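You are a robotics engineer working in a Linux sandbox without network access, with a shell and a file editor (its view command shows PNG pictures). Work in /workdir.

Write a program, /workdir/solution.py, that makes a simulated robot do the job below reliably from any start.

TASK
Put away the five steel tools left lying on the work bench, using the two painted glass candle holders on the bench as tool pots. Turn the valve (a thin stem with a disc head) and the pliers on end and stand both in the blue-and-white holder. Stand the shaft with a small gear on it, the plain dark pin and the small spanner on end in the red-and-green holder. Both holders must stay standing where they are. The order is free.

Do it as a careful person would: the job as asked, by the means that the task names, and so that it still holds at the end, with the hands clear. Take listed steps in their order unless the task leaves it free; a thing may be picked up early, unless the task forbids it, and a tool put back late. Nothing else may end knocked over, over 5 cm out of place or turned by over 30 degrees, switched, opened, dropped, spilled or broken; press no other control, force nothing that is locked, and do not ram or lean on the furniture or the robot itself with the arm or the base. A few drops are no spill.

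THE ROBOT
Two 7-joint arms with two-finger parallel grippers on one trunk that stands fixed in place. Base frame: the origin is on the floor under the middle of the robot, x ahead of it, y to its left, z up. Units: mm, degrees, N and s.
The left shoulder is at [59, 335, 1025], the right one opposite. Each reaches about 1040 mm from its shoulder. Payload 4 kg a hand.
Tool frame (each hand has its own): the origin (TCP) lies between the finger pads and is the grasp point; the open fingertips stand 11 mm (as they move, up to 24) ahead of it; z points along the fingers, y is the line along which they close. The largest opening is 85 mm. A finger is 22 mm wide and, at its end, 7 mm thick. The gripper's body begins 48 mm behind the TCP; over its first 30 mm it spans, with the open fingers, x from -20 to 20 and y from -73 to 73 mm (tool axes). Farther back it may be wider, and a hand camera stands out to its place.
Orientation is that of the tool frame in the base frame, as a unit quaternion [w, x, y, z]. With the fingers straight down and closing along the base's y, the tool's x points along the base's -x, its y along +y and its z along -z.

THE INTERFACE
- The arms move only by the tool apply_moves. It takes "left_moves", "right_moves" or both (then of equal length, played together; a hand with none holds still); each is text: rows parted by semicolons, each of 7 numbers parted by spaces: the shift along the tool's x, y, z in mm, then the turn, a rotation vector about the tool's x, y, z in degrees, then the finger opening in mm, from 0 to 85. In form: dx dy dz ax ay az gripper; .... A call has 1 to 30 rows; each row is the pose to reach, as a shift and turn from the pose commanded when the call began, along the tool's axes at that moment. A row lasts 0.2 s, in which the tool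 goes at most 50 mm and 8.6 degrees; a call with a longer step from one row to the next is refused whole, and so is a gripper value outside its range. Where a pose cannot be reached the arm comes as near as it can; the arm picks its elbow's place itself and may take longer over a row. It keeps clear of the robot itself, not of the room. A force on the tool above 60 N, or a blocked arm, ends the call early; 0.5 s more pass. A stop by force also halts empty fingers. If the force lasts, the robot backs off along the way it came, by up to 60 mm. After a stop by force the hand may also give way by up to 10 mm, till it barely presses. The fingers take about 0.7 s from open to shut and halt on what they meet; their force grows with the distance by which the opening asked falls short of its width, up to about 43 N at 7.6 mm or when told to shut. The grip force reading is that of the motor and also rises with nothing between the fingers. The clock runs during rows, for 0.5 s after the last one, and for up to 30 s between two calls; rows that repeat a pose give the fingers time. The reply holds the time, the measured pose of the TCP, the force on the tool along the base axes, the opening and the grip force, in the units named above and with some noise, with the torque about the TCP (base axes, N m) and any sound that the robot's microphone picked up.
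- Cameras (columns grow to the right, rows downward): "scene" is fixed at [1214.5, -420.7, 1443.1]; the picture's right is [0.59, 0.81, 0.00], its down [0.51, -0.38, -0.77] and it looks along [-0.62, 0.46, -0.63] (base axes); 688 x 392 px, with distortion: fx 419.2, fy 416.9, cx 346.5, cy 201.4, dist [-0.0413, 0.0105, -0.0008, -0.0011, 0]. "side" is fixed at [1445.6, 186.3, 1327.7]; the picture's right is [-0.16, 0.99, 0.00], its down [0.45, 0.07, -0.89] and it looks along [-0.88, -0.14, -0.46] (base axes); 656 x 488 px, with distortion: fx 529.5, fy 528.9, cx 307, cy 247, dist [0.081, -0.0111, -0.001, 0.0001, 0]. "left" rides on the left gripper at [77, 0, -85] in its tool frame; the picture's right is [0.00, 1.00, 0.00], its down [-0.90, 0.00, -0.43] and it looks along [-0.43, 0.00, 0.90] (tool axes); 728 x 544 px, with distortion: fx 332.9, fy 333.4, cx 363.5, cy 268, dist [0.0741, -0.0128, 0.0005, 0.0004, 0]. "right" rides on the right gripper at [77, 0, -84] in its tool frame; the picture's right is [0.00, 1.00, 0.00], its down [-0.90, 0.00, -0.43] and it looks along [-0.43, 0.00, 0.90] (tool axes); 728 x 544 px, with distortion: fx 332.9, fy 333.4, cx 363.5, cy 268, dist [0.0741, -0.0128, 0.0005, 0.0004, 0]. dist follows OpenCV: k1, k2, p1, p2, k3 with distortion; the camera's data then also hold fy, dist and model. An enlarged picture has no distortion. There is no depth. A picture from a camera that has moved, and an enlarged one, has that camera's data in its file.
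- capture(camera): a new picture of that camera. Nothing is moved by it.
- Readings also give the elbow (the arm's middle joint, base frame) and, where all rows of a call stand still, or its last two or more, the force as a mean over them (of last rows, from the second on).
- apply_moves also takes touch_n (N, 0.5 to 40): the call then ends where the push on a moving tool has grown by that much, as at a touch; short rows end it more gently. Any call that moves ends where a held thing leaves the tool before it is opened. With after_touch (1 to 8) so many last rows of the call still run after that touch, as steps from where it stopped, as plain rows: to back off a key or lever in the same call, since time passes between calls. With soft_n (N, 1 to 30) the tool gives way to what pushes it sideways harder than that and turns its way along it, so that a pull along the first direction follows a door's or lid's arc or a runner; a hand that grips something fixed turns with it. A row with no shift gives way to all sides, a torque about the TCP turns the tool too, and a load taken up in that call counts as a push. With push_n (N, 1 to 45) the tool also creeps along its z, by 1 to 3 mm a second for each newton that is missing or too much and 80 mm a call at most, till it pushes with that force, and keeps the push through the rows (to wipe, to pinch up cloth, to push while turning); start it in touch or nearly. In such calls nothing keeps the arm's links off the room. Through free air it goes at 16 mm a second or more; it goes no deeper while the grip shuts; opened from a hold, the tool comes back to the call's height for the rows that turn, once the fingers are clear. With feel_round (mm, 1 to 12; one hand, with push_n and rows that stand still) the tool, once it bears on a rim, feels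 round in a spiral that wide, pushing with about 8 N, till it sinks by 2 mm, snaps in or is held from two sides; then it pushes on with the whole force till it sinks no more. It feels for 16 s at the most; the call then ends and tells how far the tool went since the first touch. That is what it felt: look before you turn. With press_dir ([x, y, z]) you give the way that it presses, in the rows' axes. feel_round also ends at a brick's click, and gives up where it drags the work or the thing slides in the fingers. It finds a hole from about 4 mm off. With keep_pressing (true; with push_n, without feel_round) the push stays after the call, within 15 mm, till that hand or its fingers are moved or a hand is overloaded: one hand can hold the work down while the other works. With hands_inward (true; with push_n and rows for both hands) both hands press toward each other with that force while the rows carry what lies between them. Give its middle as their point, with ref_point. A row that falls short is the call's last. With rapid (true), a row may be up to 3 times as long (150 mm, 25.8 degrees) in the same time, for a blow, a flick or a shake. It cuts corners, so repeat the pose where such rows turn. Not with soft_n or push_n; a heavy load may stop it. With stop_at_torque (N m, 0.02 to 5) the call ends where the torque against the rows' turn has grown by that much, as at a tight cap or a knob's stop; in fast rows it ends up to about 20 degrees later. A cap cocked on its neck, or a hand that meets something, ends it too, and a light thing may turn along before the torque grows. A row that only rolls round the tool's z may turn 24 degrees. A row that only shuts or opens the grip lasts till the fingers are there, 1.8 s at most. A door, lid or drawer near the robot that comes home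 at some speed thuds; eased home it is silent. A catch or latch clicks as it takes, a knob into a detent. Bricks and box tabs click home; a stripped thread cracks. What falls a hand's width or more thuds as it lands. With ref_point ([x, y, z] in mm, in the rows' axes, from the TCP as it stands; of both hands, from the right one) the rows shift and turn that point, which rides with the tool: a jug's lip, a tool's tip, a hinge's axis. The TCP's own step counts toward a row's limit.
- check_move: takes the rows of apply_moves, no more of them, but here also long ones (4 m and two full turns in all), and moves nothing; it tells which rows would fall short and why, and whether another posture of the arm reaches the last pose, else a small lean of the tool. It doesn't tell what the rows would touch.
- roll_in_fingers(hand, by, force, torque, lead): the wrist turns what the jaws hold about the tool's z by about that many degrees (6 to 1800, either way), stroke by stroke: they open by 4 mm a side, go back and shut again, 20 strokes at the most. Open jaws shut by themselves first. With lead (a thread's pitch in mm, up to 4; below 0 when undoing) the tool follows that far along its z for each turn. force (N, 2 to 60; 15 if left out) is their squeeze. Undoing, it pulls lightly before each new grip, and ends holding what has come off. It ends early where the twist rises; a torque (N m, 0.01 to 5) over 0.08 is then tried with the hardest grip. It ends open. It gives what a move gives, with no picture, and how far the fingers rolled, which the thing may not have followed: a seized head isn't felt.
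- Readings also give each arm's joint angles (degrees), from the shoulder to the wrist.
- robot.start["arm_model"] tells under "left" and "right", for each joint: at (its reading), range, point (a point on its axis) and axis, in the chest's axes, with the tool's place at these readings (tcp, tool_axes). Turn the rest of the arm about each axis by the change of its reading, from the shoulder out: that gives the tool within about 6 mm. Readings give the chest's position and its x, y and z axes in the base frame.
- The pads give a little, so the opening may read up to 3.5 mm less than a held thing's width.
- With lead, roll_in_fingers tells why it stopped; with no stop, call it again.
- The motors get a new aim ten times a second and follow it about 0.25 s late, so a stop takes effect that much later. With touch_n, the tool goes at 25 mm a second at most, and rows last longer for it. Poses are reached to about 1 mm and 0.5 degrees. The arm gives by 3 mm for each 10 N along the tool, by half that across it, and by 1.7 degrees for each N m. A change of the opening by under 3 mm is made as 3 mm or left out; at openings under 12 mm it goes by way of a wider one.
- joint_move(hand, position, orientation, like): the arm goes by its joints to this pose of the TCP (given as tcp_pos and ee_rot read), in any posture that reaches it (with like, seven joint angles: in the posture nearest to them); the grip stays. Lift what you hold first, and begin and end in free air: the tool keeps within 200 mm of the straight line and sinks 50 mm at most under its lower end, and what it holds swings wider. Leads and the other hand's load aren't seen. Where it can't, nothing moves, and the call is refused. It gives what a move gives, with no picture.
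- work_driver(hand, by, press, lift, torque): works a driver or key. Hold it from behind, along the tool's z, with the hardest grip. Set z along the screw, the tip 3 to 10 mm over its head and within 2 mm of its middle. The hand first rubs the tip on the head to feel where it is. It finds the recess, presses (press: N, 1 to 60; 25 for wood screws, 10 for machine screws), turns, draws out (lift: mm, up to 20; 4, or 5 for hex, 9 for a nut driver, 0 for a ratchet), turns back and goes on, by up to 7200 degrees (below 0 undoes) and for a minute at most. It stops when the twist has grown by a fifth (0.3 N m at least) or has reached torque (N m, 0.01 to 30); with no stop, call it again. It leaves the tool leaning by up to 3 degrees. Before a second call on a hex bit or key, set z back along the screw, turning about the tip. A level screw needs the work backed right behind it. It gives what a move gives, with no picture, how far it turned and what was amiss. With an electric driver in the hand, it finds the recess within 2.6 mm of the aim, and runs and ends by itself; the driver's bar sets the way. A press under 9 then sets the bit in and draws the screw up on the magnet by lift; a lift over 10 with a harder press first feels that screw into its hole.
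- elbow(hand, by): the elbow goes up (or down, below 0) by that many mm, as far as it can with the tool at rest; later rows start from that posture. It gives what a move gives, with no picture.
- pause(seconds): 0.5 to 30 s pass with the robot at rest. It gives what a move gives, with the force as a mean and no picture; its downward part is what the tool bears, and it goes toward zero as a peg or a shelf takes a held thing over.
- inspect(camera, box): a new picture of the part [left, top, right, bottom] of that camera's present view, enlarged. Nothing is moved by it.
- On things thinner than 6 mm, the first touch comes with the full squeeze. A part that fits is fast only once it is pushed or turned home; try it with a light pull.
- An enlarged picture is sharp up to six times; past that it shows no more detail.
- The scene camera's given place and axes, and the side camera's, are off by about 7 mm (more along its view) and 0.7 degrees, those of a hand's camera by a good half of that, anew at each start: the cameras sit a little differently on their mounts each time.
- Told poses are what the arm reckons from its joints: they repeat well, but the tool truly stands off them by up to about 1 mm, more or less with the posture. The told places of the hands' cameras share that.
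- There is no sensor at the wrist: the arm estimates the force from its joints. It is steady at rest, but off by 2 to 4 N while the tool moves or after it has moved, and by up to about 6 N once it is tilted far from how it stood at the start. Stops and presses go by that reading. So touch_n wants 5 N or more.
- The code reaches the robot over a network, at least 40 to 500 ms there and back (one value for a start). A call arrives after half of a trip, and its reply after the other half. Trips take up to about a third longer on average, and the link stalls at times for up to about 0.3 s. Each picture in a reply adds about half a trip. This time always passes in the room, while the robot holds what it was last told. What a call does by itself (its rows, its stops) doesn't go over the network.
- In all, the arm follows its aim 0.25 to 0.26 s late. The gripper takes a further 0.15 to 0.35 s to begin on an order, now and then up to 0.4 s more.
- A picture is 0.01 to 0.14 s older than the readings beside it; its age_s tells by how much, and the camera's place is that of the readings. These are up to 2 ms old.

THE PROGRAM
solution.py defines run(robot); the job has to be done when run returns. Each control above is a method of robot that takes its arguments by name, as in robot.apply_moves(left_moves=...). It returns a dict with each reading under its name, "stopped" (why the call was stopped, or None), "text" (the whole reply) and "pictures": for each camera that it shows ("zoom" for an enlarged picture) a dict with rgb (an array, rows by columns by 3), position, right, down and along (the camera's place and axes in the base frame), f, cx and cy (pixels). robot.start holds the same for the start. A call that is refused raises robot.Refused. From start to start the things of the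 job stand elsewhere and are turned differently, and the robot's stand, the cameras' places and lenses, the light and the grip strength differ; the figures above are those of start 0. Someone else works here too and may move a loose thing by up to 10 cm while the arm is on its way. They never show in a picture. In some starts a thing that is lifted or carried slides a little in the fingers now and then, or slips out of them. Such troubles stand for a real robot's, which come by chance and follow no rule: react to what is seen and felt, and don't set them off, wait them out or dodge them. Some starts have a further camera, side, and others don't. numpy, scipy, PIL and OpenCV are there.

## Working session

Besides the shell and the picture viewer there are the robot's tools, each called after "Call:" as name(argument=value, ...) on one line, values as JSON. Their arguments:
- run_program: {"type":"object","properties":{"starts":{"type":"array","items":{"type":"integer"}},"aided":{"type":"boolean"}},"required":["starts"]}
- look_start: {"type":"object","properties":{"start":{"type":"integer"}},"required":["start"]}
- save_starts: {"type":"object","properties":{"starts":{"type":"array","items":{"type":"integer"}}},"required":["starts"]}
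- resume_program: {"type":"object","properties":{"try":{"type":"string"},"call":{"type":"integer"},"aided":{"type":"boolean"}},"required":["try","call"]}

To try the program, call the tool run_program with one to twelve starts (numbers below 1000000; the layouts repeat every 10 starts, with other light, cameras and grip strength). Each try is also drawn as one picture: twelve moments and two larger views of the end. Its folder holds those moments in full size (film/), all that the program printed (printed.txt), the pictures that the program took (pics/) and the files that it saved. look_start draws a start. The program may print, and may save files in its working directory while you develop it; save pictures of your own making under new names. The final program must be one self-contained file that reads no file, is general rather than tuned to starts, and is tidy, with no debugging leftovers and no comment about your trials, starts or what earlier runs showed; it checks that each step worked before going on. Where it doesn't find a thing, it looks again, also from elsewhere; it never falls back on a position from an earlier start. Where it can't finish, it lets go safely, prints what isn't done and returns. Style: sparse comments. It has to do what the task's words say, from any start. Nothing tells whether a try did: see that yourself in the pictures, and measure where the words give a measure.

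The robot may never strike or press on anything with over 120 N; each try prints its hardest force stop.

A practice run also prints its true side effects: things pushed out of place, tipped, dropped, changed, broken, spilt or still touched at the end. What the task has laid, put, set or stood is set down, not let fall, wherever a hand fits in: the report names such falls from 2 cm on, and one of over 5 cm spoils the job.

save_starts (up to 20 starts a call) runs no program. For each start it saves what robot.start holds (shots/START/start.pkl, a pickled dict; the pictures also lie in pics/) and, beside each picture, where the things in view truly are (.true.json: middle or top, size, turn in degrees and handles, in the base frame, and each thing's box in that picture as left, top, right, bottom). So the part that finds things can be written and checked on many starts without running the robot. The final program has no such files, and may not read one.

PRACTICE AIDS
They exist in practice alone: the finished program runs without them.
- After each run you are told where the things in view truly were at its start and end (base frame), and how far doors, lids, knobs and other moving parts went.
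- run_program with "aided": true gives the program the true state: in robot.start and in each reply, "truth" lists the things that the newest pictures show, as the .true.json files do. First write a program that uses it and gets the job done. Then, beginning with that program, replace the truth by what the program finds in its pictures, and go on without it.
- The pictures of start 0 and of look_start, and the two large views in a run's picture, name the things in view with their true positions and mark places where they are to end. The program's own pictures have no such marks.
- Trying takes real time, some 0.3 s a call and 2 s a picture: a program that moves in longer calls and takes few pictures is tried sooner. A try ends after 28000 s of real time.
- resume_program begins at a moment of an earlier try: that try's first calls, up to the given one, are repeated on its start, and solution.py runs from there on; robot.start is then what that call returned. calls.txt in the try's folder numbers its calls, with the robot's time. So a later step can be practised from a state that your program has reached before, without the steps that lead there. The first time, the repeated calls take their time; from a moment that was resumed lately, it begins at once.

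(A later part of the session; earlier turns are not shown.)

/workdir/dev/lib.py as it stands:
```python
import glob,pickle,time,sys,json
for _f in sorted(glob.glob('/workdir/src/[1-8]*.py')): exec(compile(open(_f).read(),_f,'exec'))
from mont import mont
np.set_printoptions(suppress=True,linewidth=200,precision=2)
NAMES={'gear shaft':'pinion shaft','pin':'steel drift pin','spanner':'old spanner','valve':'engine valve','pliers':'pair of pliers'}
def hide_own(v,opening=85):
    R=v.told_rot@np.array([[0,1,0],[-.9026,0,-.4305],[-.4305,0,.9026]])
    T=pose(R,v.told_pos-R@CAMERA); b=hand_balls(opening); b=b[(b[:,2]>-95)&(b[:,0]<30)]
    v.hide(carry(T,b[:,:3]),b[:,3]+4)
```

```bash
cd /workdir && cat src/60_job.py
```

```text
import itertools

import numpy as np

# Camera place, azimuth, tilt and roll for the left hand; mirrored for the right.
OWN_SIDE = [((440, 340, 1150), -5, 18, 0), ((690, 270, 1160), -20, 14, -90), ((560, 300, 1200), 0, 26, 180)]
MIDDLE = ((660, 70, 1160), -25, 22, 180)
PARKED = ((500, 400, 1200), 0, 25, 180)


def station(arm, place, azimuth, tilt, roll):
    return camera_at(np.multiply(place, [1, arm.side, 1]), azimuth * arm.side, tilt, roll * arm.side)


def shift_between(tool, a, b):
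    return np.linalg.norm(carry(a, tool.points) - carry(b, tool.points), axis=1).max()


class Job:
    def __init__(self, robot):
        readings = dict(robot.start)
        self.arms = [Arm(robot, name, readings) for name in ('left', 'right')]
        self.holders = {'red': Holder('red', 1.05), 'blue': Holder('blue', 1)}
        self.tools = make_tools()
        self.calibration, self.bench_map, self.felt, self.wood = None, None, False, {}

    @property
    def bench(self):
        return self.calibration.x[12]

    def other(self, arm):
        return self.arms[arm is self.arms[0]]

    def scene(self, without=None):
        return Scene(self.bench, self.bench_map, self.holders.values(), [t for t in self.tools if t is not without])

    def contents(self, holder):
        return [t for t in self.tools if t.stored and t.holder == holder.name]

    def look(self, arm, box=None):
        view = View(arm.picture(box), arm.name, arm.mount)
        view.box = box
        fingers = hand_balls(arm.width)
        fingers = fingers[(fingers[:, 2] > -95) & (fingers[:, 0] < 30)]
        view.hide(carry(arm.pose, fingers[:, :3]), fingers[:, 3] + 3)
        other = self.other(arm)
        centres, radii = other.chain.balls(other.joints[None], other.width)
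        centres = carry(other.pose @ np.linalg.inv(other.chain.forward(other.joints[None])[0][0]), centres[0])
        ahead = (centres - view.pos) @ view.rot[:, 2] > 60
        view.hide(centres[ahead], radii[ahead] + 3)
        if self.bench_map:
            view.set_wood(self.wood[arm.name])
            self.bench_map.discount_clutter(view, self.bench)
        keep(view)  #D
        return view

    def travel(self, arm, goal, postures=None):
        postures = postures or arm.chain.postures([goal], arm.joints)
        for (_, q, _), extra in itertools.product(postures[:4], (0, 2)):
            way = route(arm, self.other(arm), q, self.scene(), extra) if self.calibration else [q]
            if way is None:
                continue
            log('travel', arm.name, len(way), np.degrees(q).round(), goal[:3, 3].round())  #D
            try:
                for step in way[:-1]:
                    arm.swing(step)
                return arm.swing(q, goal)
            except Refusal:
                continue
        raise Refusal(f'no clear way for the {arm.name} arm')

    def park(self, arm):
        goal = station(arm, *PARKED)
        if np.abs(arm.pose - goal).max() > 3:
            self.travel(arm, goal)

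    def views_from(self, arm, spots):
        for spot in spots:
            try:
                self.travel(arm, station(arm, *spot))
            except Refusal:
                continue
            yield self.look(arm)

    def survey(self):
        views = [view for arm in self.arms for view in self.views_from(arm, OWN_SIDE)]
        for arm in self.arms:
            views += self.views_from(arm, [MIDDLE])
            self.park(arm)
        self.calibration = Calibration(views)
        for arm in self.arms:
            arm.mount = self.calibration.mount(arm.name)
            self.wood[arm.name] = np.median(np.vstack([v.bench_colours(self.bench) for v in views if v.hand == arm.name]), 0)
        for view in views:
            view.set_wood(self.wood[view.hand])
        log('bench', self.bench, self.calibration.x)  #D
        self.bench_map = BenchMap(views, self.bench)
        for holder in self.holders.values():
            self.spot_holder(views, holder)
        self.spot(views, self.tools)
        self.bench_map.discount_tools(self.scene())

    def spot_holder(self, views, holder):
        """Finds a holder, where it was or else anywhere; what stands in it goes along."""
        quality, centre = (0, None) if holder.centre is None else fit_holder(views, holder, self.bench, holder.centre, 12)
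        holder.seen = quality > 0.22
        if not holder.seen:
            log('holder lost', quality)  #D
            quality, centre = standing_holder(views, holder, self.bench)
            holder.seen = quality > 0.3
        log('holder', holder.name, quality, centre, off(holder, centre))  #D
        if holder.seen:
            for tool in self.contents(holder):
                tool.pose = shifted(tool.pose, centre - holder.centre)
            holder.centre = centre
        return holder.seen

    def spot(self, views, tools, near=None, span=0, margin=0):
        """Finds lying tools; no two things share a place."""
        found = [(quality, tool, T) for tool in tools for quality, T in lying_tools(views, tool, self.bench, self.bench_map, near, span)]
        for tool in tools:
            tool.pose = None
        for quality, tool, T in sorted(found, key=lambda f: -f[0]):
            if tool.pose is None and quality > tool.least + margin and np.mean(self.scene().room(carry(T, tool.points), 0) < 4) < 0.2:
                tool.pose, tool.last_seen = T, T[:3, 3]
                log('spot', tool.name, quality, T[:3, 3], round(bearing(T[:, 0]), 1), off(tool, T))  #D
        return all(tool.pose is not None for tool in tools)

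    def viewpoints(self, near):
        """Ever more views: from where the hands are, from over the place, from all round."""
        views = [self.look(arm) for arm in self.arms]
        yield views
        near = (720, 0) if near is None else near
        first, second = sorted(self.arms, key=lambda arm: -arm.side * near[1])
        place = (np.clip(near[0] - 40, 520, 720), np.clip(first.side * near[1], 60, 520), self.bench + 350)
        for arm, spots in ((first, [(place, -20 * (place[1] < 200), 22, 180), *OWN_SIDE, MIDDLE]), (second, [MIDDLE, *OWN_SIDE])):
            self.park(self.other(arm))
            for view in self.views_from(arm, spots):
                views.append(view)
                yield views

    def search(self, tool):
        for views in self.viewpoints(tool.last_seen):
            if self.spot(views, [tool], margin=0.1 if len(views) < 5 else 0):
                return
        raise Missing(f'the {tool.name} was not found')

    def feel_bench(self, arm, g):
        """Lowers the fingertips onto the bench and off it again; gives the height at which they touched."""
        touched = arm.line(shifted(g.pose, -10 * UP), step=1, touch_n=7)
        height = carry(arm.pose, fingertips(arm.width))[:, 2].min()
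        log('touch', round(height, 2), touched, arm.read('contact_force'))  #D
        arm.nudge(3 * UP)
        if not touched or height > self.bench + (2.5 if self.felt else 8):
            raise Trouble('the fingers did not come down on the bench')
        if not self.felt:
            before, self.felt = self.bench, True
            self.calibration.fit(felt_height=height - 0.3)
            for a in self.arms:
                a.mount = self.calibration.mount(a.name)
            for holder in self.scene().holders:
                holder.centre[2] += self.bench - before
            for tool in self.scene().tools:
                tool.pose[2, 3] += self.bench - before
        return height

    def aim(self, tool, g, span):
        """Looks at the tool from where the hand is, and moves the grasp to the place seen."""
        before = tool.pose
        if self.spot([self.look(g.arm)], [tool], before[:3, 3], span) and tool.symmetric and tool.pose[:3, 0] @ before[:3, 0] < 0:
            tool.pose = tool.pose @ np.diag([-1., -1, 1, 1])
        if tool.pose is None or shift_between(tool, tool.pose, before) > 9:
            raise Trouble(f'the {tool.name} is not where it was')
        fresh = grasp_of(tool, g.choice, self.bench)
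        g.pose, g.held = fresh.pose, fresh.held

    def hover(self, g):
        arm, other = g.arm, self.other(g.arm)
        if arm_gap(*arm.chain.balls(np.array(g.postures[0][1:]), 85), other, other.joints[None]).min() < 45:
            self.park(other)
        try:
            self.travel(arm, g.look, g.postures)
        except Refusal:
            self.park(other)
            self.travel(arm, g.look, g.postures)

    def pick(self, tool, g):
        arm = g.arm
        self.aim(tool, g, 120)
        arm.fingers(g.opening)
        arm.go(shifted(g.pose, 12 * UP), touch_n=12)
        height = self.feel_bench(arm, g)
        self.aim(tool, g, 90)
        arm.go(shifted(g.pose, (height - self.bench) * UP))
        arm.fingers(0)
        log('grip', arm.width, g.width, arm.read('finger_force'), arm.read('contact_force'), arm.pose[:3, 3] - g.pose[:3, 3])  #D
        tool.pose = None
        if abs(arm.width - g.width) > 4:
            raise Trouble(f'the fingers missed the {tool.name}')
        arm.tool, arm.held = tool, g.held
        arm.go(arm.chain.drawn_in(shifted(g.pose, 45 * UP)), step=10)

    def post(self, g, holder):
        """Brings the free hand to where it sees the holder, and across the other's pads above it."""
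        observer, p, target = self.other(g.arm), g.place, holder.centre + 110 * UP
        busy = np.vstack([g.arm.joints, np.linspace(g.postures[0][2], p.postures[0][1], 6), p.postures[0][2]])
        options, scene = [], self.scene()
        for cost, T in lookouts(observer, target, unit(p.pose[:3, 1] * [1, 1, 0]))[:80]:
            for strain, q, _ in observer.chain.postures([T], observer.joints)[:1]:
                centres, radii = observer.chain.balls(q[None], 85)
                if arm_gap(centres, radii, g.arm, busy)[0] > 45 and scene.room(centres, radii).min() > 50:
                    options.append((cost + 0.25 * strain, T, q))
            if len(options) > 7:
                break
        for cost, T, q in sorted(options, key=lambda o: o[0]):
            log('post', round(cost, 1), (target - carry(T, CAMERA[None])[0]).round(), p.pose[:3, 1])  #D
            try:
                return self.travel(observer, T, [(0, q, q)])
            except Refusal:
                continue
        log('NO POST')  #D
        self.park(observer)

    def watch(self, arm, holder, backdrop):
        """Looks with both cameras and updates the holder's place; gives the free hand's view."""
        own, view = self.look(arm), self.look(self.other(arm), backdrop.box)
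        if not (self.spot_holder([own, view], holder) or self.spot_holder([own, self.look(self.other(arm))], holder)):
            raise Trouble(f'the {holder.name} holder is not where it was')
        view.compare(backdrop)
        return view

    def measure(self, g, view):
        """Updates the way the tool sits in the fingers."""
        arm, tool = g.arm, g.arm.tool
        quality, held = fit_held(view, tool, arm.pose, g.held, g.pinch)
        log('in hand', quality, off(tool, arm.pose @ g.held), off(tool, arm.pose @ held))  #D
        draw([view], [(tool.pieces, arm.pose @ held)])  #D
        stash('held', views=[view], tool=tool.name, hand=arm.pose, held=g.held, pinch=g.pinch)  #D
        if quality > 0.35:
            arm.held = g.held = held

    def lower(self, tool, g, holder, backdrop):
        """Lowers the held tool onto the holder's floor; gives the placement reached."""
        arm, p, shunned = g.arm, g.place, []
        self.travel(arm, p.stage, p.postures)
        for _ in range(9):
            self.measure(g, self.watch(arm, holder, backdrop))
            p = placement(tool, holder, g, self.scene(), arm.joints, shunned, like=p.pose)
            if p is None:
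                break
            up, centre = rise_of(p.tool_pose), holder.centre
            off_line = shift_between(tool, arm.pose @ g.held, p.way[0] @ g.held)
            log('place', round(p.cost, 1), 'lean', np.degrees(np.arccos(up[2])).round(), 'dir', bearing(up).round(), p.foot - holder.centre, off_line)  #D
            if np.abs(p.postures[0][1] - arm.joints).max() > 0.5 or np.linalg.norm(arm.pose[:2, 3] - p.stage[:2, 3]) > 50:
                self.travel(arm, p.stage, p.postures)
            arm.go(p.way[0], touch_n=12)
            if off_line > 8:
                continue
            (arm.line(p.way[1], step=5, touch_n=8) or arm.line(p.way[2], step=2, touch_n=8)
             or arm.line(shifted(p.pose, -3 * up), step=1, touch_n=5))
            height = arm.pose[2, 3] - p.pose[2, 3]
            log('floor', round(height, 1), arm.read('contact_force'), arm.width)  #D
            self.watch(arm, holder, backdrop)
            if height < 12 and np.linalg.norm(holder.centre - centre) < 6:
                log('down', off(tool, p.tool_pose))  #D
                return p
            shunned.append(p.foot)
            arm.go(p.way[0], step=8)
            arm.go(p.stage)
        raise Trouble(f'the {tool.name} did not go into its holder')

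    def stand(self, tool, g, holder):
        arm, observer, top = g.arm, self.other(g.arm), g.place.stage[2, 3] - self.bench
        backdrop = self.look(observer, observer.box(holder.centre + (top / 2 + 10) * UP, top / 2 + 55))
        p = self.lower(tool, g, holder, backdrop)
        arm.tool, tool.pose, tool.last_seen, tool.stored = None, p.tool_pose, holder.centre, True
        arm.fingers(p.release)
        arm.go(p.away, step=8)
        arm.go(arm.chain.drawn_in(shifted(p.away, 50 * UP)))
        arm.fingers(85)
        view = self.watch(arm, holder, backdrop)
        stash('stood', views=[view], holder=holder, tools=[tool], bench=self.bench)  #D
        quality, T = fit_standing(view, tool, holder)
        draw([view], [(tool.pieces, T)])  #D
        log('stood', quality, off(tool, T), [(t.name, off(t, t.pose)) for t in self.contents(holder)])  #D
        if quality < 0.35:
            tool.pose, tool.stored = None, False
            raise Trouble(f'the {tool.name} is not seen in its holder')
        if shift_between(tool, T, tool.pose) > 15:
            tool.pose = T

    def resting_places(self, arm, tool, held, near):
        return resting_places(arm, tool, held, self.holders[tool.holder], self.scene(tool), near)

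    def lay_down(self, arm):
        self.park(self.other(arm))
        for T, (above, down), postures in self.resting_places(arm, arm.tool, arm.held, arm.joints):
            try:
                self.travel(arm, above, postures)
            except Refusal:
                continue
            arm.line(shifted(down, 8 * UP), step=5, touch_n=8) or arm.line(shifted(down, -8 * UP), step=1, touch_n=6)
            log('laid', T[:3, 3], round(bearing(T[:, 0])), arm.pose[2, 3] - down[2, 3])  #D
            arm.tool.last_seen, arm.tool = T[:3, 3], None
            return self.clear(arm)
        raise Trouble(f'no place to lay down the {arm.tool.name}')

    def move_handier(self, tool):
        """Takes the tool by its middle and lays it where it can be taken by its end."""
        grips = [(end, x, width) for end in (1, -1) for x, width in tool.middle_grips]
        scene = self.scene()
        for g in grasps(self.arms, tool, scene, grips, (15, 0, 30, 45, 56)):
            if tool.tried.count((g.arm, g.choice[:4])) < 2 and approach(g, scene):
                if next(self.resting_places(g.arm, tool, g.held, g.postures[0][2]), None):
                    log('RELAY', tool.name, g.arm.name, g.choice)  #D
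                    tool.tried.append((g.arm, g.choice[:4]))
                    self.hover(g)
                    self.pick(tool, g)
                    return self.lay_down(g.arm)
        tool.pose = None
        raise Trouble(f'no way to take the {tool.name}')

    def clear(self, arm):
        """Lifts the hand, and what it holds, over the holders; an empty hand opens."""
        if arm.tool is None and arm.opening == 0:
            arm.fingers(arm.width + 16)
        rise = self.bench + 130 - arm.pose[2, 3]
        if arm.tool is not None:
            rise = max(rise, self.bench + 100 - carry(arm.pose @ arm.held, arm.tool.points)[:, 2].min())
        if rise > 0:
            arm.line(arm.chain.drawn_in(shifted(arm.pose, rise * UP)), step=12)
        if arm.tool is None and arm.opening < 85:
            arm.fingers(85)

    def free_hands(self):
        for arm in self.arms:
            self.clear(arm)
        for arm in self.arms:
            if arm.tool is not None:
                self.lay_down(arm)

    def put_away(self, tool):
        holder = self.holders[tool.holder]
        self.free_hands()
        if not holder.seen and not any(self.spot_holder(views, holder) for views in self.viewpoints(holder.centre)):
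            raise Missing(f'the {holder.name} holder was not found')
        if tool.pose is None:
            self.search(tool)
        g = plan_transfer(self.arms, tool, holder, self.scene(), self.scene(tool))
        if g is None:
            return self.move_handier(tool)
        log('PLAN', tool.name, g.arm.name, g.choice, round(g.cost, 1), round(g.place.cost, 1))  #D
        tool.tried.append((g.arm, g.choice[:4]))
        self.hover(g)
        self.post(g, holder)
        self.pick(tool, g)
        self.stand(tool, g, holder)


def attempt(step, *arguments):
    """Gives what went wrong, or None."""
    try:
        step(*arguments)
    except Trouble as why:
        log('TROUBLE', why)  #D
        return why


def run(robot):
    job = Job(robot)
    if attempt(job.survey) and attempt(job.survey):
        print('Nothing is put away: the bench was not found.')
        return
    troubles = {}
    for tool in job.tools * 2:
        for _ in range(5):
            if tool.stored:
                break
            troubles[tool] = attempt(job.put_away, tool)
            if isinstance(troubles[tool], Missing):
                break
    attempt(job.free_hands)
    for arm in job.arms:
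        attempt(job.park, arm)
    for tool in job.tools:
        if not tool.stored:
            print(f'The {tool.name} is not in its holder: {troubles[tool]}.')
```

```bash
cd /workdir && cat src/30_view.py src/40_find.py
```

```text
import cv2
import numpy as np
from scipy.optimize import least_squares
from scipy.spatial.transform import Rotation as Rot


def ramp(x, low, high):
    return np.clip((x - low) / (high - low), 0, 1)


def grid(xs, ys, z):
    X, Y = np.meshgrid(xs, ys, indexing='ij')
    return np.stack([X, Y, np.full(X.shape, z)], -1).astype(np.float32)


def lookup(image, px):
    flat = px.reshape(-1, 2).astype(np.float32)
    block = np.resize(flat, (-(-len(flat) // 1024), 1024, 2))
    out = cv2.remap(image, block, None, cv2.INTER_LINEAR, borderMode=cv2.BORDER_REPLICATE)
    return out.reshape(-1, *image.shape[2:])[:len(flat)].reshape(*px.shape[:-1], *image.shape[2:])


class View:
    """A hand camera's picture; the mount is the camera's offset (mm, degrees) from its told pose."""

    def __init__(self, picture, hand, mount):
        self.rgb, self.hand = picture['rgb'], hand
        self.focal = np.array([picture['f'], picture.get('fy', picture['f'])], float)
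        self.middle = np.array([picture['cx'], picture['cy']], float)
        self.dist = np.array(picture.get('dist', np.zeros(5)), float)
        self.told_pos = np.array(picture['position'], float)
        self.told_rot = Rot.from_matrix(np.column_stack([picture[k] for k in ('right', 'down', 'along')])).as_matrix()
        self.set_mount(mount)
        self.free = np.ones(self.rgb.shape[:2], np.float32)
        self.free[[0, -1]] = self.free[:, [0, -1]] = 0

    def set_mount(self, mount):
        self.pos = self.told_pos + self.told_rot @ mount[:3]
        self.rot = self.told_rot @ Rot.from_rotvec(mount[3:], degrees=True).as_matrix()

    def project(self, points):
        c = (points - self.pos) @ self.rot
        depth = np.maximum(c[..., 2], 1e-3)
        x, y = np.clip(c[..., 0] / depth, -1.6, 1.6), np.clip(c[..., 1] / depth, -1.6, 1.6)
        k1, k2, p1, p2 = self.dist[:4]
        r = x * x + y * y
        g = 1 + r * (k1 + r * k2)
        return np.stack([x * g + 2 * p1 * x * y + p2 * (r + 2 * x * x),
                         y * g + p1 * (r + 2 * y * y) + 2 * p2 * x * y], -1) * self.focal + self.middle

    def scale(self, points):
        return self.focal[0] / np.maximum((points - self.pos) @ self.rot[:, 2], 20)

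    def rays(self, points):
        c = (points - self.pos) @ self.rot
        return c / c[:, 2:]

    def on_plane(self, rays, z):
        d = rays @ self.rot.T
        return self.pos[:2] + d[:, :2] * ((z - self.pos[2]) / d[:, 2:])

    def plane_points(self, z):
        """For each pixel, the place that it shows on a level plane."""
        h, w = self.free.shape
        normal = (grid(np.arange(h), np.arange(w), 0)[..., 1::-1].reshape(-1, 1, 2) - self.middle) / self.focal
        rays = cv2.undistortPoints(normal, np.eye(3), self.dist)[:, 0]
        return self.on_plane(np.c_[rays, np.ones(h * w)], z).reshape(h, w, 2)

    def hide(self, centres, radii):
        for px, r in zip(self.project(centres), radii * self.scale(centres)):
            cv2.circle(self.free, (int(px[0]), int(px[1])), int(r), 0, -1)

    def sample(self, image, points):
        px = self.project(points)
        return lookup(image, px), lookup(self.free, px) > 0.99

    def bench_colours(self, bench):
        colours, seen = self.sample(self.rgb, grid(np.arange(600, 900, 4.), np.arange(-600, 600, 4.), bench))
        return colours[seen]

    def set_wood(self, wood):
        """Sorts pixels by brightness and colour ratios against the bench's; shadows hardly change the ratios."""
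        self.wood = wood  #D
        shade = np.log(cv2.GaussianBlur(self.rgb.astype(np.float32), (0, 0), 0.6) + 6) - np.log(wood + 6).astype(np.float32)
        like = (np.abs(shade[..., 2] - shade[..., 0]) < 0.13) & (np.abs(shade[..., 1]) < 0.6)
        if like.mean() > 0.05:
            shade -= np.median(shade[like], 0)
        light, blue, green = shade[..., :2].mean(-1), shade[..., 2] - shade[..., 0], shade[..., 1] - shade[..., 0]
        brown = ramp(0.12 * light - green, 0.06, 0.16) * ramp(-light, 0.15, 0.4)
        dark = ramp(2.5 * np.maximum(blue - 0.03, 0) - light, 0.45, 0.9)
        self.maps = {'colour': np.dstack([np.maximum(light, -1.2) * 0.7, blue * ramp(light, -2.2, -1.2)]),
                     'steel': np.maximum(ramp(blue, 0.1, 0.3), dark * (1 - brown)),
                     'red': brown,
                     'blue': np.maximum(ramp(blue, 0.06, 0.2), ramp(-blue, 0.1, 0.3) * ramp(light, -0.45, -0.3)),
                     'wood': ramp(-np.abs(blue), -0.2, -0.12) * ramp(light, -0.8, -0.6) * ramp(-np.abs(green), -0.08, -0.055)}

    def compare(self, earlier):
        """Adds the change since an earlier picture from the same place."""
        now, then = (np.log(cv2.GaussianBlur(v.rgb.astype(np.float32), (0, 0), 0.8) + 20) for v in (self, earlier))
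        self.maps['change'] = now - then
        self.free *= earlier.free


def texture(view, points, fine):
    grey, seen = view.sample(np.log(view.rgb.mean(-1, dtype=np.float32) + 12), points)
    return cv2.GaussianBlur(grey, (0, 0), fine) - cv2.GaussianBlur(grey, (0, 0), 5), seen


def peak(three):
    a, b, c = three
    return 0.5 * (a - c) / min(a - 2 * b + c, -1e-9)


class Calibration:
    """Both hand cameras' mounts and the bench's height, from patches of the bench seen in several views."""
    SPREAD = np.tile([3, 3, 6, 0.5, 0.5, 0.5], 2)

    def __init__(self, views):
        self.views = views
        self.x = np.r_[np.zeros(12), max(np.arange(680., 921, 8), key=self.agreement)]
        for reach, scale in ((20, 2.0), (6, 0.6), (3, 0.35)):
            self.match(reach)
            self.fit(scale)

    def mount(self, hand):
        return self.x[:6] if hand == 'left' else self.x[6:12]

    def agreement(self, z):
        maps = [texture(v, grid(np.arange(560, 960, 4.), np.arange(-560, 560, 4.), z), 1.2) for v in self.views]
        t = np.array([np.clip(m, -0.1, 0.1) * seen for m, seen in maps])
        own = (t ** 2).sum(0)
        return (t.sum(0) ** 2 - own).sum() / ((own * (sum(seen.astype(int) for _, seen in maps) - 1)).sum() + 1e-9)

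    def match(self, reach, half=14):
        points = grid(np.arange(480, 1000.), np.arange(-650, 650.), self.x[12])
        maps = [texture(v, points, 1.0) for v in self.views]
        wide = half + reach
        inner = [cv2.erode(seen.astype(np.uint8), np.ones((2 * wide + 3,) * 2, np.uint8), borderValue=0) for _, seen in maps]
        self.pairs = []
        for a, b in ((a, b) for a in range(len(maps)) for b in range(a)):
            corners = cv2.goodFeaturesToTrack(np.clip(maps[a][0], -0.08, 0.08), 60, 0.01, 18, mask=inner[a] & inner[b], blockSize=11)
            found = []
            for j, i in [] if corners is None else corners[:, 0].astype(int):
                score = cv2.matchTemplate(maps[b][0][i - wide:i + wide + 1, j - wide:j + wide + 1],
                                          maps[a][0][i - half:i + half + 1, j - half:j + half + 1], cv2.TM_CCOEFF_NORMED)
                m, n = np.unravel_index(score.argmax(), score.shape)
                if score[m, n] > 0.7 and 0 < m < 2 * reach and 0 < n < 2 * reach:
                    shift = [m - reach + peak(score[m - 1:m + 2, n]), n - reach + peak(score[m, n - 1:n + 2]), 0]
                    found.append((points[i, j], points[i, j] + shift))
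            if found:
                found, va, vb = np.array(found), self.views[a], self.views[b]
                self.pairs.append((va, va.rays(found[:, 0]), vb, vb.rays(found[:, 1])))
        if sum(len(p[1]) for p in self.pairs) < 60:
            raise Trouble('the bench top was not found')

    def fit(self, scale=0.35, felt_height=None):
        def misfit(x):
            self.x = x if felt_height is None else np.r_[x[:12], felt_height]
            for v in self.views:
                v.set_mount(self.mount(v.hand))
            gaps = [(va.on_plane(ra, self.x[12]) - vb.on_plane(rb, self.x[12])).ravel() for va, ra, vb, rb in self.pairs]
            return np.concatenate(gaps + [x[:12] / self.SPREAD * scale * 0.5])

        misfit(least_squares(misfit, self.x, loss='cauchy', f_scale=scale, x_scale=np.r_[self.SPREAD, 4]).x)
import cv2
import numpy as np


class Outline:
    """The silhouette of a thing in one view, for scoring poses near the one it was drawn at."""

    def __init__(self, view, pieces, T, spacing=2.5):
        self.view = view
        hulls, points, normals, owner = [], [], [], []
        for k, piece in enumerate(pieces):
            corners = piece.reshape(-1, 3)
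            px = view.project(carry(T, corners)).astype(np.float32)
            order = cv2.convexHull(px, returnPoints=False)[:, 0]
            ends, edge = corners[order], np.roll(px[order], -1, 0) - px[order]
            length = np.linalg.norm(edge, axis=1) + 1e-6
            outward = edge[:, ::-1] * [1, -1] / length[:, None]
            hulls.append((outward, (outward * px[order]).sum(1)))
            along = np.r_[0, np.cumsum(length)]
            at = np.linspace(0, along[-1], int(along[-1] / view.scale(T[:3, 3]) / spacing) + 2)[:-1] + 1e-3
            i = np.minimum(np.searchsorted(along, at) - 1, len(order) - 1)
            points.append(ends[i] + ((at - along[i]) / length[i])[:, None] * (np.roll(ends, -1, 0) - ends)[i])
            normals.append(outward[i])
            owner.append(np.full(len(i), k))
        points, normals, owner = np.vstack(points), np.vstack(normals), np.concatenate(owner)
        beside = view.project(carry(T, points)) + normals * view.scale(T[:3, 3])
        keep = np.ones(len(points), bool)
        for k, (outward, offset) in enumerate(hulls):
            keep &= (owner == k) | ((beside @ outward.T - offset).max(1) > 0)
        keep[0] = True
        self.points, self.normals = points[keep], normals[keep]
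        self.pixel = view.scale(T[:3, 3])

    def contrast(self, poses, gap, kind):
        """Per pose and point: how plain the edge is, and whether it is in sight."""
        px = self.view.project(carry(poses, self.points))
        step = self.normals * max(gap * self.pixel, 1.3)
        image = self.view.maps[kind]
        if gap * self.pixel > 3:
            image = cv2.GaussianBlur(image, (0, 0), gap * self.pixel / 3)
        d = lookup(image, px - step) - lookup(image, px + step)
        if image.ndim == 3:
            d = np.tanh(np.linalg.norm(d, axis=-1) / 0.22)
        seen = lookup(self.view.free, px) > 0.99
        return d * seen, seen


def fit(views, pieces, place, start, spans, steps, kind, pull=0.0, spacing=2.5):
    """Searches the parameters of place() on a grid round the start, then finely. Gives parameters, quality, share seen."""
    x, steps = np.array(start, float), np.array(steps, float)
    axes = [np.arange(-int(s / d), int(s / d) + 1) * d for s, d in zip(spans, steps)]
    tries = x + np.stack(np.meshgrid(*axes, indexing='ij'), -1).reshape(-1, len(x))
    cloud = np.random.default_rng(0).normal(size=(160, len(x))) * (np.arange(160) > 0)[:, None]
    for gap, width in ((2.2, 0.6), (1.6, 0.45), (1.1, 0.3), (0.8, 0.18), (0.6, 0.1), (0.6, 0)):
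        outlines = [Outline(v, pieces, place(x[None])[0], spacing) for v in views]
        score = []
        for part in np.array_split(tries, len(tries) // 2000 + 1):
            poses = place(part)
            sums = np.sum([[c.sum(1) for c in o.contrast(poses, gap, kind)] for o in outlines], 0)
            total = sum(len(o.points) for o in outlines)
            score.append((sums[0] + 0.3 * (total - sums[1])) / total - pull * np.abs((part - start) / steps).sum(1))
        x = tries[np.concatenate(score).argmax()]
        tries = x + cloud * steps * width
    good, seen = np.sum([[c.sum() for c in o.contrast(place(x[None]), 1.5, kind)] for o in outlines], 0)
    return x, good / max(seen, 1), seen / total


def poses_of(rot, pos):
    T = np.tile(np.eye(4), (len(pos), 1, 1))
    T[:, :3, :3], T[:, :3, 3] = rot, pos
    return T


def fused(views, kind, points):
    samples = [v.sample(v.maps[kind], points) for v in views]
    count = sum(seen.astype(np.float32) for _, seen in samples)
    return (sum(m.T * seen.T for m, seen in samples) / np.maximum(count.T, 1)).T.copy()


def peaks(score, count, radius):
    score = score.copy()
    for _ in range(count):
        i, j = np.unravel_index(score.argmax(), score.shape)
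        yield i, j, float(score[i, j])
        cv2.circle(score, (int(j), int(i)), radius, -9, -1)


def in_sight(views, point):
    return [v for v in views if lookup(v.free, v.project(point + np.array([[30, 0, 0], [-30, 0, 0], [0, 30, 0], [0, -30, 0]]))).any()]


def area(near, span, step):
    if near is None:
        return np.arange(440, 1040, step), np.arange(-720, 720, step)
    return np.arange(near[0] - span, near[0] + span, step), np.arange(near[1] - span, near[1] + span, step)


class BenchMap:
    """The bench as first seen: how far places are from its edge and from things other than the tools, and their colours."""
    STEP = 2

    def __init__(self, views, bench):
        self.points = grid(*area(None, 0, self.STEP), bench)
        self.wood = cv2.medianBlur((fused(views, 'wood', self.points) > 0.7).astype(np.uint8), 5)
        _, labels, stats, _ = cv2.connectedComponentsWithStats(cv2.morphologyEx(self.wood, cv2.MORPH_OPEN, np.ones((17, 17))))
        top = (labels == 1 + stats[1:, cv2.CC_STAT_AREA].argmax()).astype(np.uint8)
        cv2.fillConvexPoly(top, cv2.convexHull(cv2.findNonZero(top)), 1)
        self.top, self.bare = self.distances(np.maximum.accumulate(top, 0)), None
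        colour = fused(views, 'colour', self.points)
        self.low, self.high = cv2.erode(colour, np.ones((3, 3))) - [0.15, 0], cv2.dilate(colour, np.ones((3, 3)))

    def distances(self, mask):
        return cv2.distanceTransform(mask, cv2.DIST_L2, 5) * self.STEP

    def discount_tools(self, scene):
        self.bare = self.distances(self.wood | (scene.to_tools(self.points) < 24))

    def at(self, image, points):
        return lookup(image, (points[..., :2] - self.points[0, 0, :2])[..., ::-1] / self.STEP)

    def discount_clutter(self, view, bench):
        """What still looks as it did at first is no tool."""
        points, colour = view.plane_points(bench), view.maps['colour']
        beyond = np.maximum(self.at(self.low, points) - colour, colour - self.at(self.high, points)).max(-1)
        view.maps['steel'] *= np.maximum(ramp(beyond, 0.1, 0.25), ramp(self.at(self.bare, points), 2, 5))


def lying_tools(views, tool, bench, bench_map, near=None, span=200, count=8, step=1.5):
    """Places where the tool may lie: (quality, pose), best first."""
    xs, ys = area(near, span, step)
    points = grid(xs, ys, bench + tool.height)
    steel = fused(views, 'steel', points)
    n = int((tool.half + 14) / step)
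    best, yaws = np.full(steel.shape, -9, np.float32), np.zeros(steel.shape)
    for yaw in range(0, 360, 4):
        shape = np.zeros((2 * n + 1,) * 2, np.uint8)
        for piece in tool.pieces:
            corners = (piece.reshape(-1, 3) @ turn(UP, yaw).T)[:, 1::-1] / step + n
            cv2.fillConvexPoly(shape, cv2.convexHull(np.round(corners * 16).astype(np.int32)), 1, shift=4)
        band = cv2.dilate(shape, cv2.getStructuringElement(cv2.MORPH_ELLIPSE, (9, 9))) - shape
        score = cv2.filter2D(steel, -1, (shape / shape.sum() - band / band.sum()).astype(np.float32), borderType=cv2.BORDER_CONSTANT)
        yaws[score > best] = yaw
        best = np.maximum(best, score)

    def place(x):
        return poses_of(turn(UP, x[:, 2]) @ turn([0, 1, 0], tool.slope), np.c_[x[:, :2], np.full(len(x), bench + tool.height)])

    found = []
    for i, j, score in peaks(best * (bench_map.at(bench_map.top, points) > 0), count, 25):
        seeing = in_sight(views, np.array([xs[i], ys[j], bench]))
        if score > 0.25 and seeing:
            fits = [fit(seeing, tool.pieces, place, [xs[i], ys[j], yaws[i, j] + flip], [3, 3, 3], [1.5, 1.5, 1.5], 'steel') for flip in (0, 180)]
            x, quality, seen = max(fits, key=lambda f: f[1])
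            found.append((quality * min(1, seen * len(seeing) / 0.75), place(x[None])[0]))
    return sorted(found, key=lambda f: -f[0])


def fit_holder(views, holder, bench, near, span):
    def place(x):
        return poses_of(np.eye(3), np.c_[x, np.full(len(x), bench)])

    x, quality, seen = fit(views, holder.pieces, place, near[:2], [span, span], [2, 2], 'colour', spacing=4)
    T = place(x[None])
    edges = [Outline(v, holder.pieces, T[0], 4).contrast(T, 2.5, holder.name) for v in views]
    tint = sum(e.sum() for e, _ in edges) / max(sum(s.sum() for _, s in edges), 1)
    return min(quality, tint) * min(1, seen * len(views) / 0.5), T[0, :3, 3]


def standing_holder(views, holder, bench, near=None, span=170, step=3.):
    """The best place for the holder: (quality, middle of its foot)."""
    xs, ys = area(near, span, step)
    n = int(75 / step)
    r = np.hypot(*np.mgrid[-n:n + 1, -n:n + 1]) * step
    wall, around = (np.abs(r - 33) < 4).astype(np.float32), (r > 55) & (r < 75)
    kernel = wall / wall.sum() - 0.6 * (around / around.sum()).astype(np.float32)
    score = 9
    for z in (12, 40, 68):
        points = grid(xs, ys, bench + z)
        tint = fused(views, holder.name, points)
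        if holder.name == 'blue':
            tint = tint * (1 - fused(views, 'red', points))
        score = np.minimum(score, cv2.filter2D(tint, -1, kernel))
    found = [(0, None)]
    for i, j, _ in peaks(score, 6, 14):
        seeing = in_sight(views, np.array([xs[i], ys[j], bench + 40]))
        if seeing:
            found.append(fit_holder(seeing, holder, bench, np.array([xs[i], ys[j]]), 12))
    return max(found, key=lambda f: f[0])


def fit_held(view, tool, hand, held, pinch):
    """Fits slides along the pads and a pivot between them: (quality, the tool's pose in the hand)."""
    slides = np.array([held[:3, 0], np.cross(held[:3, 0], [0, 1, 0])])

    def in_hand(x):
        R = turn([0, 1, 0], x[:, 2])
        return poses_of(R, pinch - R @ pinch + x[:, :2] @ slides) @ held

    def attempt(pivot, spans):
        x, quality, seen = fit([view], tool.pieces, lambda x: hand @ in_hand(x), [0, 0, pivot], spans, [2, 2, 2], 'change', pull=0.004)
        log('held', x, round(quality, 2), round(seen, 2))  #D
        return quality * min(1, seen / 0.4), in_hand(x[None])[0]

    best = attempt(0, (12, 8, 12))
    if best[0] < 0.6:
        best = max([best] + [attempt(pivot, (24, 14, 10)) for pivot in range(-60, 61, 20)], key=lambda f: f[0])
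    return best


def fit_standing(view, tool, holder):
    """Fits a released tool, which may have swung round on the rim or slid to a flatter lean: (quality, pose)."""
    rings = view.project(holder.pieces[0] + holder.centre).astype(np.int32)
    wall = np.zeros(view.free.shape, np.uint8)
    cv2.fillConvexPoly(wall, cv2.convexHull(rings.reshape(-1, 2)), 1)
    cv2.fillConvexPoly(wall, cv2.convexHull(rings[-1]), 0)
    view.free *= 1 - wall
    up = rise_of(tool.pose)
    foot = tool.pose[:3, 3] - tool.half * up - holder.centre
    outward, depth = unit(foot * [1, 1, 0]), holder.HEIGHT - holder.FLOOR
    lean = np.degrees(np.arctan2(up @ outward, up[2]))

    def place(x):
        slide = depth * (np.tan(np.radians(lean + x[:, 1])) - np.tan(np.radians(lean))) - x[:, 2]
        R, swing = turn(np.cross(UP, outward), x[:, 1]), turn(UP, x[:, 0])
        middle = foot - slide[:, None] * outward + R @ up * tool.half
        return poses_of(swing @ R @ tool.pose[:3, :3], holder.centre + (swing @ middle[..., None])[..., 0])

    fits = [fit([view], tool.pieces, place, [0, more, 2], [30, 6, 4], [5, 2, 2], 'change', pull=0.004) for more in (2, 16, 30)]
    x, quality, seen = max(fits, key=lambda f: f[1] * min(1, f[2] / 0.2))
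    log('standing', [(f[0], round(f[1], 2), round(f[2], 2)) for f in fits])  #D
    return quality * min(1, seen / 0.2), place(x[None])[0]
```

```bash
cd /workdir && cat dev/rec.py dev/sm.py dev/build.py dev/sim.py; ls dev runs | head -100
```

```text
# dev only: logging and recording
import pickle as _pk, time as _tm, traceback as _tb, os as _os
np.set_printoptions(suppress=True, precision=1, linewidth=220)
_NAMES={'gear shaft':'pinion shaft','pin':'steel drift pin','spanner':'old spanner','valve':'engine valve','pliers':'pair of pliers'}
class _S: calls=[]; truth=None; t=0; f=None; n=0; out='.'; t0=_tm.time()
def log(*a):
    if _S.f is None: _S.f=open(_S.out+'/log.txt','w')
    a=[round(float(x),2) if isinstance(x,(float,np.floating)) else x for x in a]
    print('%d %.0f|'%(len(_S.calls),_S.t),*a,file=_S.f,flush=True)
def keep(view): view.call=len(_S.calls)
def off(thing,T):
    if not _S.truth or T is None: return ''
    if isinstance(thing,Holder):
        c=[t for t in _S.truth if t['name']=='candle holder' and (t['size'][0]==48)==(thing.name=='blue')]
        return 'err%s'%(T[:2]-c[0]['top'][:2]) if c else 'unseen'
    c=[t for t in _S.truth if t['name']==_NAMES[thing.name]]
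    if not c: return 'unseen'
    return 'err%s tilt %s/%.0f'%(T[:3,3]-c[0]['centre'],c[0].get('tilt'),np.degrees(np.arcsin(abs(T[2,0]))))
def draw(views,things):
    ims=[]
    for v in views:
        im=np.where(v.free[...,None]>0,v.rgb[...,::-1],v.rgb[...,::-1]//4*3+np.uint8([0,0,50])).astype(np.uint8).copy()
        for pieces,T in things:
            o=Outline(v,pieces,T)
            for p in v.project(carry(T,o.points)): cv2.circle(im,(int(round(p[0])),int(round(p[1]))),1,(0,255,0),-1)
        ims.append(cv2.resize(im,(728,544)))
        if 'change' in v.maps: ims.append(cv2.resize(np.clip(128+v.maps['change'][...,::-1]*200,0,255).astype(np.uint8),(728,544)))
    cv2.imwrite(_S.out+'/d%03d.jpg'%len(_S.calls),np.hstack(ims))
class _Rec:
    def __init__(s,r): s._r=r; s.start=r.start; s.Refused=r.Refused; _S.truth=r.start.get('truth')
    def __getattr__(s,name):
        f=getattr(s._r,name)
        def call(**k):
            try: r=f(**k)
            except s.Refused as e:
                _S.calls.append((name,k,str(e))); log('REFUSED',name,str(e)[:200]); raise
            _S.calls.append((name,k,dict(r)))
            _S.t=r.get('time_s',_S.t)
            if r.get('pictures') and 'truth' in r: _S.truth=r['truth']
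            if r.get('stopped') and not k.get('touch_n'): log('STOP',name,r['stopped'])
            for l in r.get('text','').split('\n'):
                if 'sound' in l.lower() or 'heard' in l.lower(): log('SOUND',l)
            return r
        return call
_run=run
def run(robot):
    try: _run(_Rec(robot))
    except Exception:
        log(_tb.format_exc()); print(_tb.format_exc()[-400:])
    finally:
        log('END real %.0f cpu %.0f'%(_tm.time()-_S.t0,_tm.process_time()))
        if _S.out=='.': _pk.dump((dict(robot.start),_S.calls),open('calls.pkl','wb'))
def stash(tag,**k):
    if _S.out!='.': return
    d={}
    for n,v in k.items():
        if n=='views': v=[{a:b for a,b in x.__dict__.items() if a!='maps'}|{'change':x.maps['change'].astype(np.float16)} for x in v]
        elif n=='holder': v=(v.name,v.centre.copy())
        elif n=='tools': v=[(t.name,t.pose.copy()) for t in v]
        d[n]=v
    d['truth']=_S.truth
    _pk.dump(d,open('%s%03d.pkl'%(tag,len(_S.calls)),'wb'))
"""compact summary of runs: sm.py 010 [starts]"""
import sys,glob,re
for d in sorted(glob.glob('/workdir/runs/%s_start*'%sys.argv[1]),key=lambda d:int(d.split('start')[1])):
    if len(sys.argv)>2 and d.split('start')[1] not in sys.argv[2:]: continue
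    L=open(d+'/log.txt').read().split('\n'); out=[]; tilts={}
    for l in L:
        c=l.split(' ')[0]
        if '| PLAN' in l: out.append('\n  %s %s'%(c,' '.join(l.split('PLAN ')[1].split(' (')[0].split()[-2:])[:9]))
        elif '| RELAY' in l: out.append('\n  %s RELAY'%c)
        elif '| in hand' in l:
            m=re.findall(r'err\[([^\]]*)\]',l); e=[max(abs(float(x)) for x in v.split()) for v in m]
            out.append('q%s(%s)'%(l.split('in hand ')[1].split()[0][1:],'>'.join('%.0f'%x for x in e)))
        elif '| floor' in l: out.append('f'+l.split('floor ')[1].split()[0])
        elif '| stood' in l:
            out.append('S%s %s'%(l.split('stood ')[1].split()[0][1:],'/'.join(re.findall(r"tilt (\d+)/\d+'",l))))
        elif 'TROUBLE' in l: out.append('[%s %s]'%(c,l.split('TROUBLE ')[1][:46]))
        elif 'SLIP' in l: out.append('SLIP'+re.search(r'\[[^\]]*\]',l).group(0).replace('. ',' '))
        elif 'NO POST' in l or 'holder lost' in l or 'laid' in l or 'Traceback' in l or 'Error' in l: out.append('{%s}'%l[:60])
        elif 'STOP' in l and 'left the tool' not in l: out.append('{%s}'%l[:90])
        elif 'END' in l: out.append('| '+l)
    print(d.split('/')[-1],' '.join(out))
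import glob,re,sys
dev='final' not in sys.argv
imports,body=set(),[]
for f in sorted(glob.glob('/workdir/src/[0-8]*.py')):
    lines=[]
    for l in open(f).read().split('\n'):
        if re.match(r'(import|from) \S+',l): imports.add(l)
        elif dev or not l.endswith('#D'): lines.append(l)
    body.append('\n'.join(lines).strip('\n'))
std=[l for l in imports if l.split()[1] in('itertools','types','copy','dataclasses')]
key=lambda l:(l.startswith('from'),l.split()[1])
head='"""Stands five steel tools on end in two candle holders."""\n'+'\n'.join(sorted(std,key=key))+'\n\n'+'\n'.join(sorted(imports-set(std),key=key))+'\n\n'
text=head+'\n\n\n'.join(body)+'\n'
if dev: text+='\n\n'+open('/workdir/dev/rec.py').read()
for a in sys.argv[1:]:
    if a.endswith('.py'): text+='\n\n'+open(a).read()
open('/workdir/solution.py','w').write(text); compile(text,'solution.py','exec'); print(len(text.split('\n')),'lines')
import sys; sys.path.insert(0,'/workdir/dev')
from lib import *
class FakeRobot:
    Refused=Exception
    def __init__(s,n): s.start=pickle.load(open(f'/workdir/shots/{n}/start.pkl','rb'))
class BM:
    bare=top=None
    @staticmethod
    def at(i,p): return np.full(p.shape[:-1],99.)
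def world(n):
    rb=FakeRobot(n); rd=dict(rb.start); arms=[Arm(rb,h,rd) for h in('left','right')]
    for a in arms: rd[a.name+'_joint angles']=[-51,-2,-34,106,-10,53,21]
    th=json.load(open(f'/workdir/shots/{n}/pics/000_scene.true.json'))['things']
    T={t['name']:t for t in th}
    H={'blue':Holder('blue',1),'red':Holder('red',1.05)}
    for t in th:
        if t['name']=='candle holder': H['blue' if t['size'][0]==48 else 'red'].centre=np.array([*t['top'][:2],800.])
    tools=make_tools()
    for t in tools:
        c=T[NAMES[t.name]]['centre']; t.pose=t.lying(c[0],c[1]-(3.5 if t.name=='pliers' else 0),92 if t.name=='valve' else 0,800)
    return rd,arms,H,tools
if __name__=='__main__':
  for n in map(int,sys.argv[1:]):
    rd,arms,H,tools=world(n); print('layout',n)
    for t in tools:
        t0=time.time()
        sc=Scene(800,BM,H.values(),tools); ot=Scene(800,BM,H.values(),[x for x in tools if x is not t])
        g=plan_transfer(arms,t,H[t.holder],sc,ot)
        if g is None: print('  ',t.name,'NONE'); continue
        p=g.place; up=rise_of(p.tool_pose)
        print('  ',t.name[:6],g.arm.name[0],g.choice,'c %.1f %.1f'%(g.cost,p.cost),'lean %.0f dir %.0f'%(np.degrees(np.arccos(up[2])),bearing(up)),'az %.0f pitch %.0f'%(bearing(p.pose[:3,2]),-np.degrees(np.arcsin(p.pose[2,2]))),'room %.1f'%ot.hand_room(between([p.pose,p.away],5),p.release),'dq',np.degrees(np.abs(p.postures[0][1]-g.postures[0][2]).max()).round(),'%.1fs'%(time.time()-t0))
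        t.pose=p.tool_pose; t.stored=True
dev:
base.py
base0.py
build.py
cam.py
e1.py
e2.py
e3.py
e4.py
ed.py
geo.py
kin.py
lg.sh
lib.py
mont.py
old_60_job.py
pics.py
rec.py
replay.py
sim.py
sm.py
sol_008.py
t1.py
t10.py
t11.py
t12.py
t2.py
t3.py
t4.py
t5.py
t6.py
t7.py
t8.py
t9.py
tr.py

runs:
002_start0
003_start3
004_start3
005_start0
005_start1
005_start14
005_start15
005_start16
005_start17
005_start18
005_start19
005_start2
005_start23
005_start32
005_start47
006_start0
006_start3
007_start0
007_start10
007_start3
007_start7
008_start0
008_start3
008_start4
008_start7
009_start7
010_start0
010_start1
010_start2
010_start5
010_start6
010_start8
```

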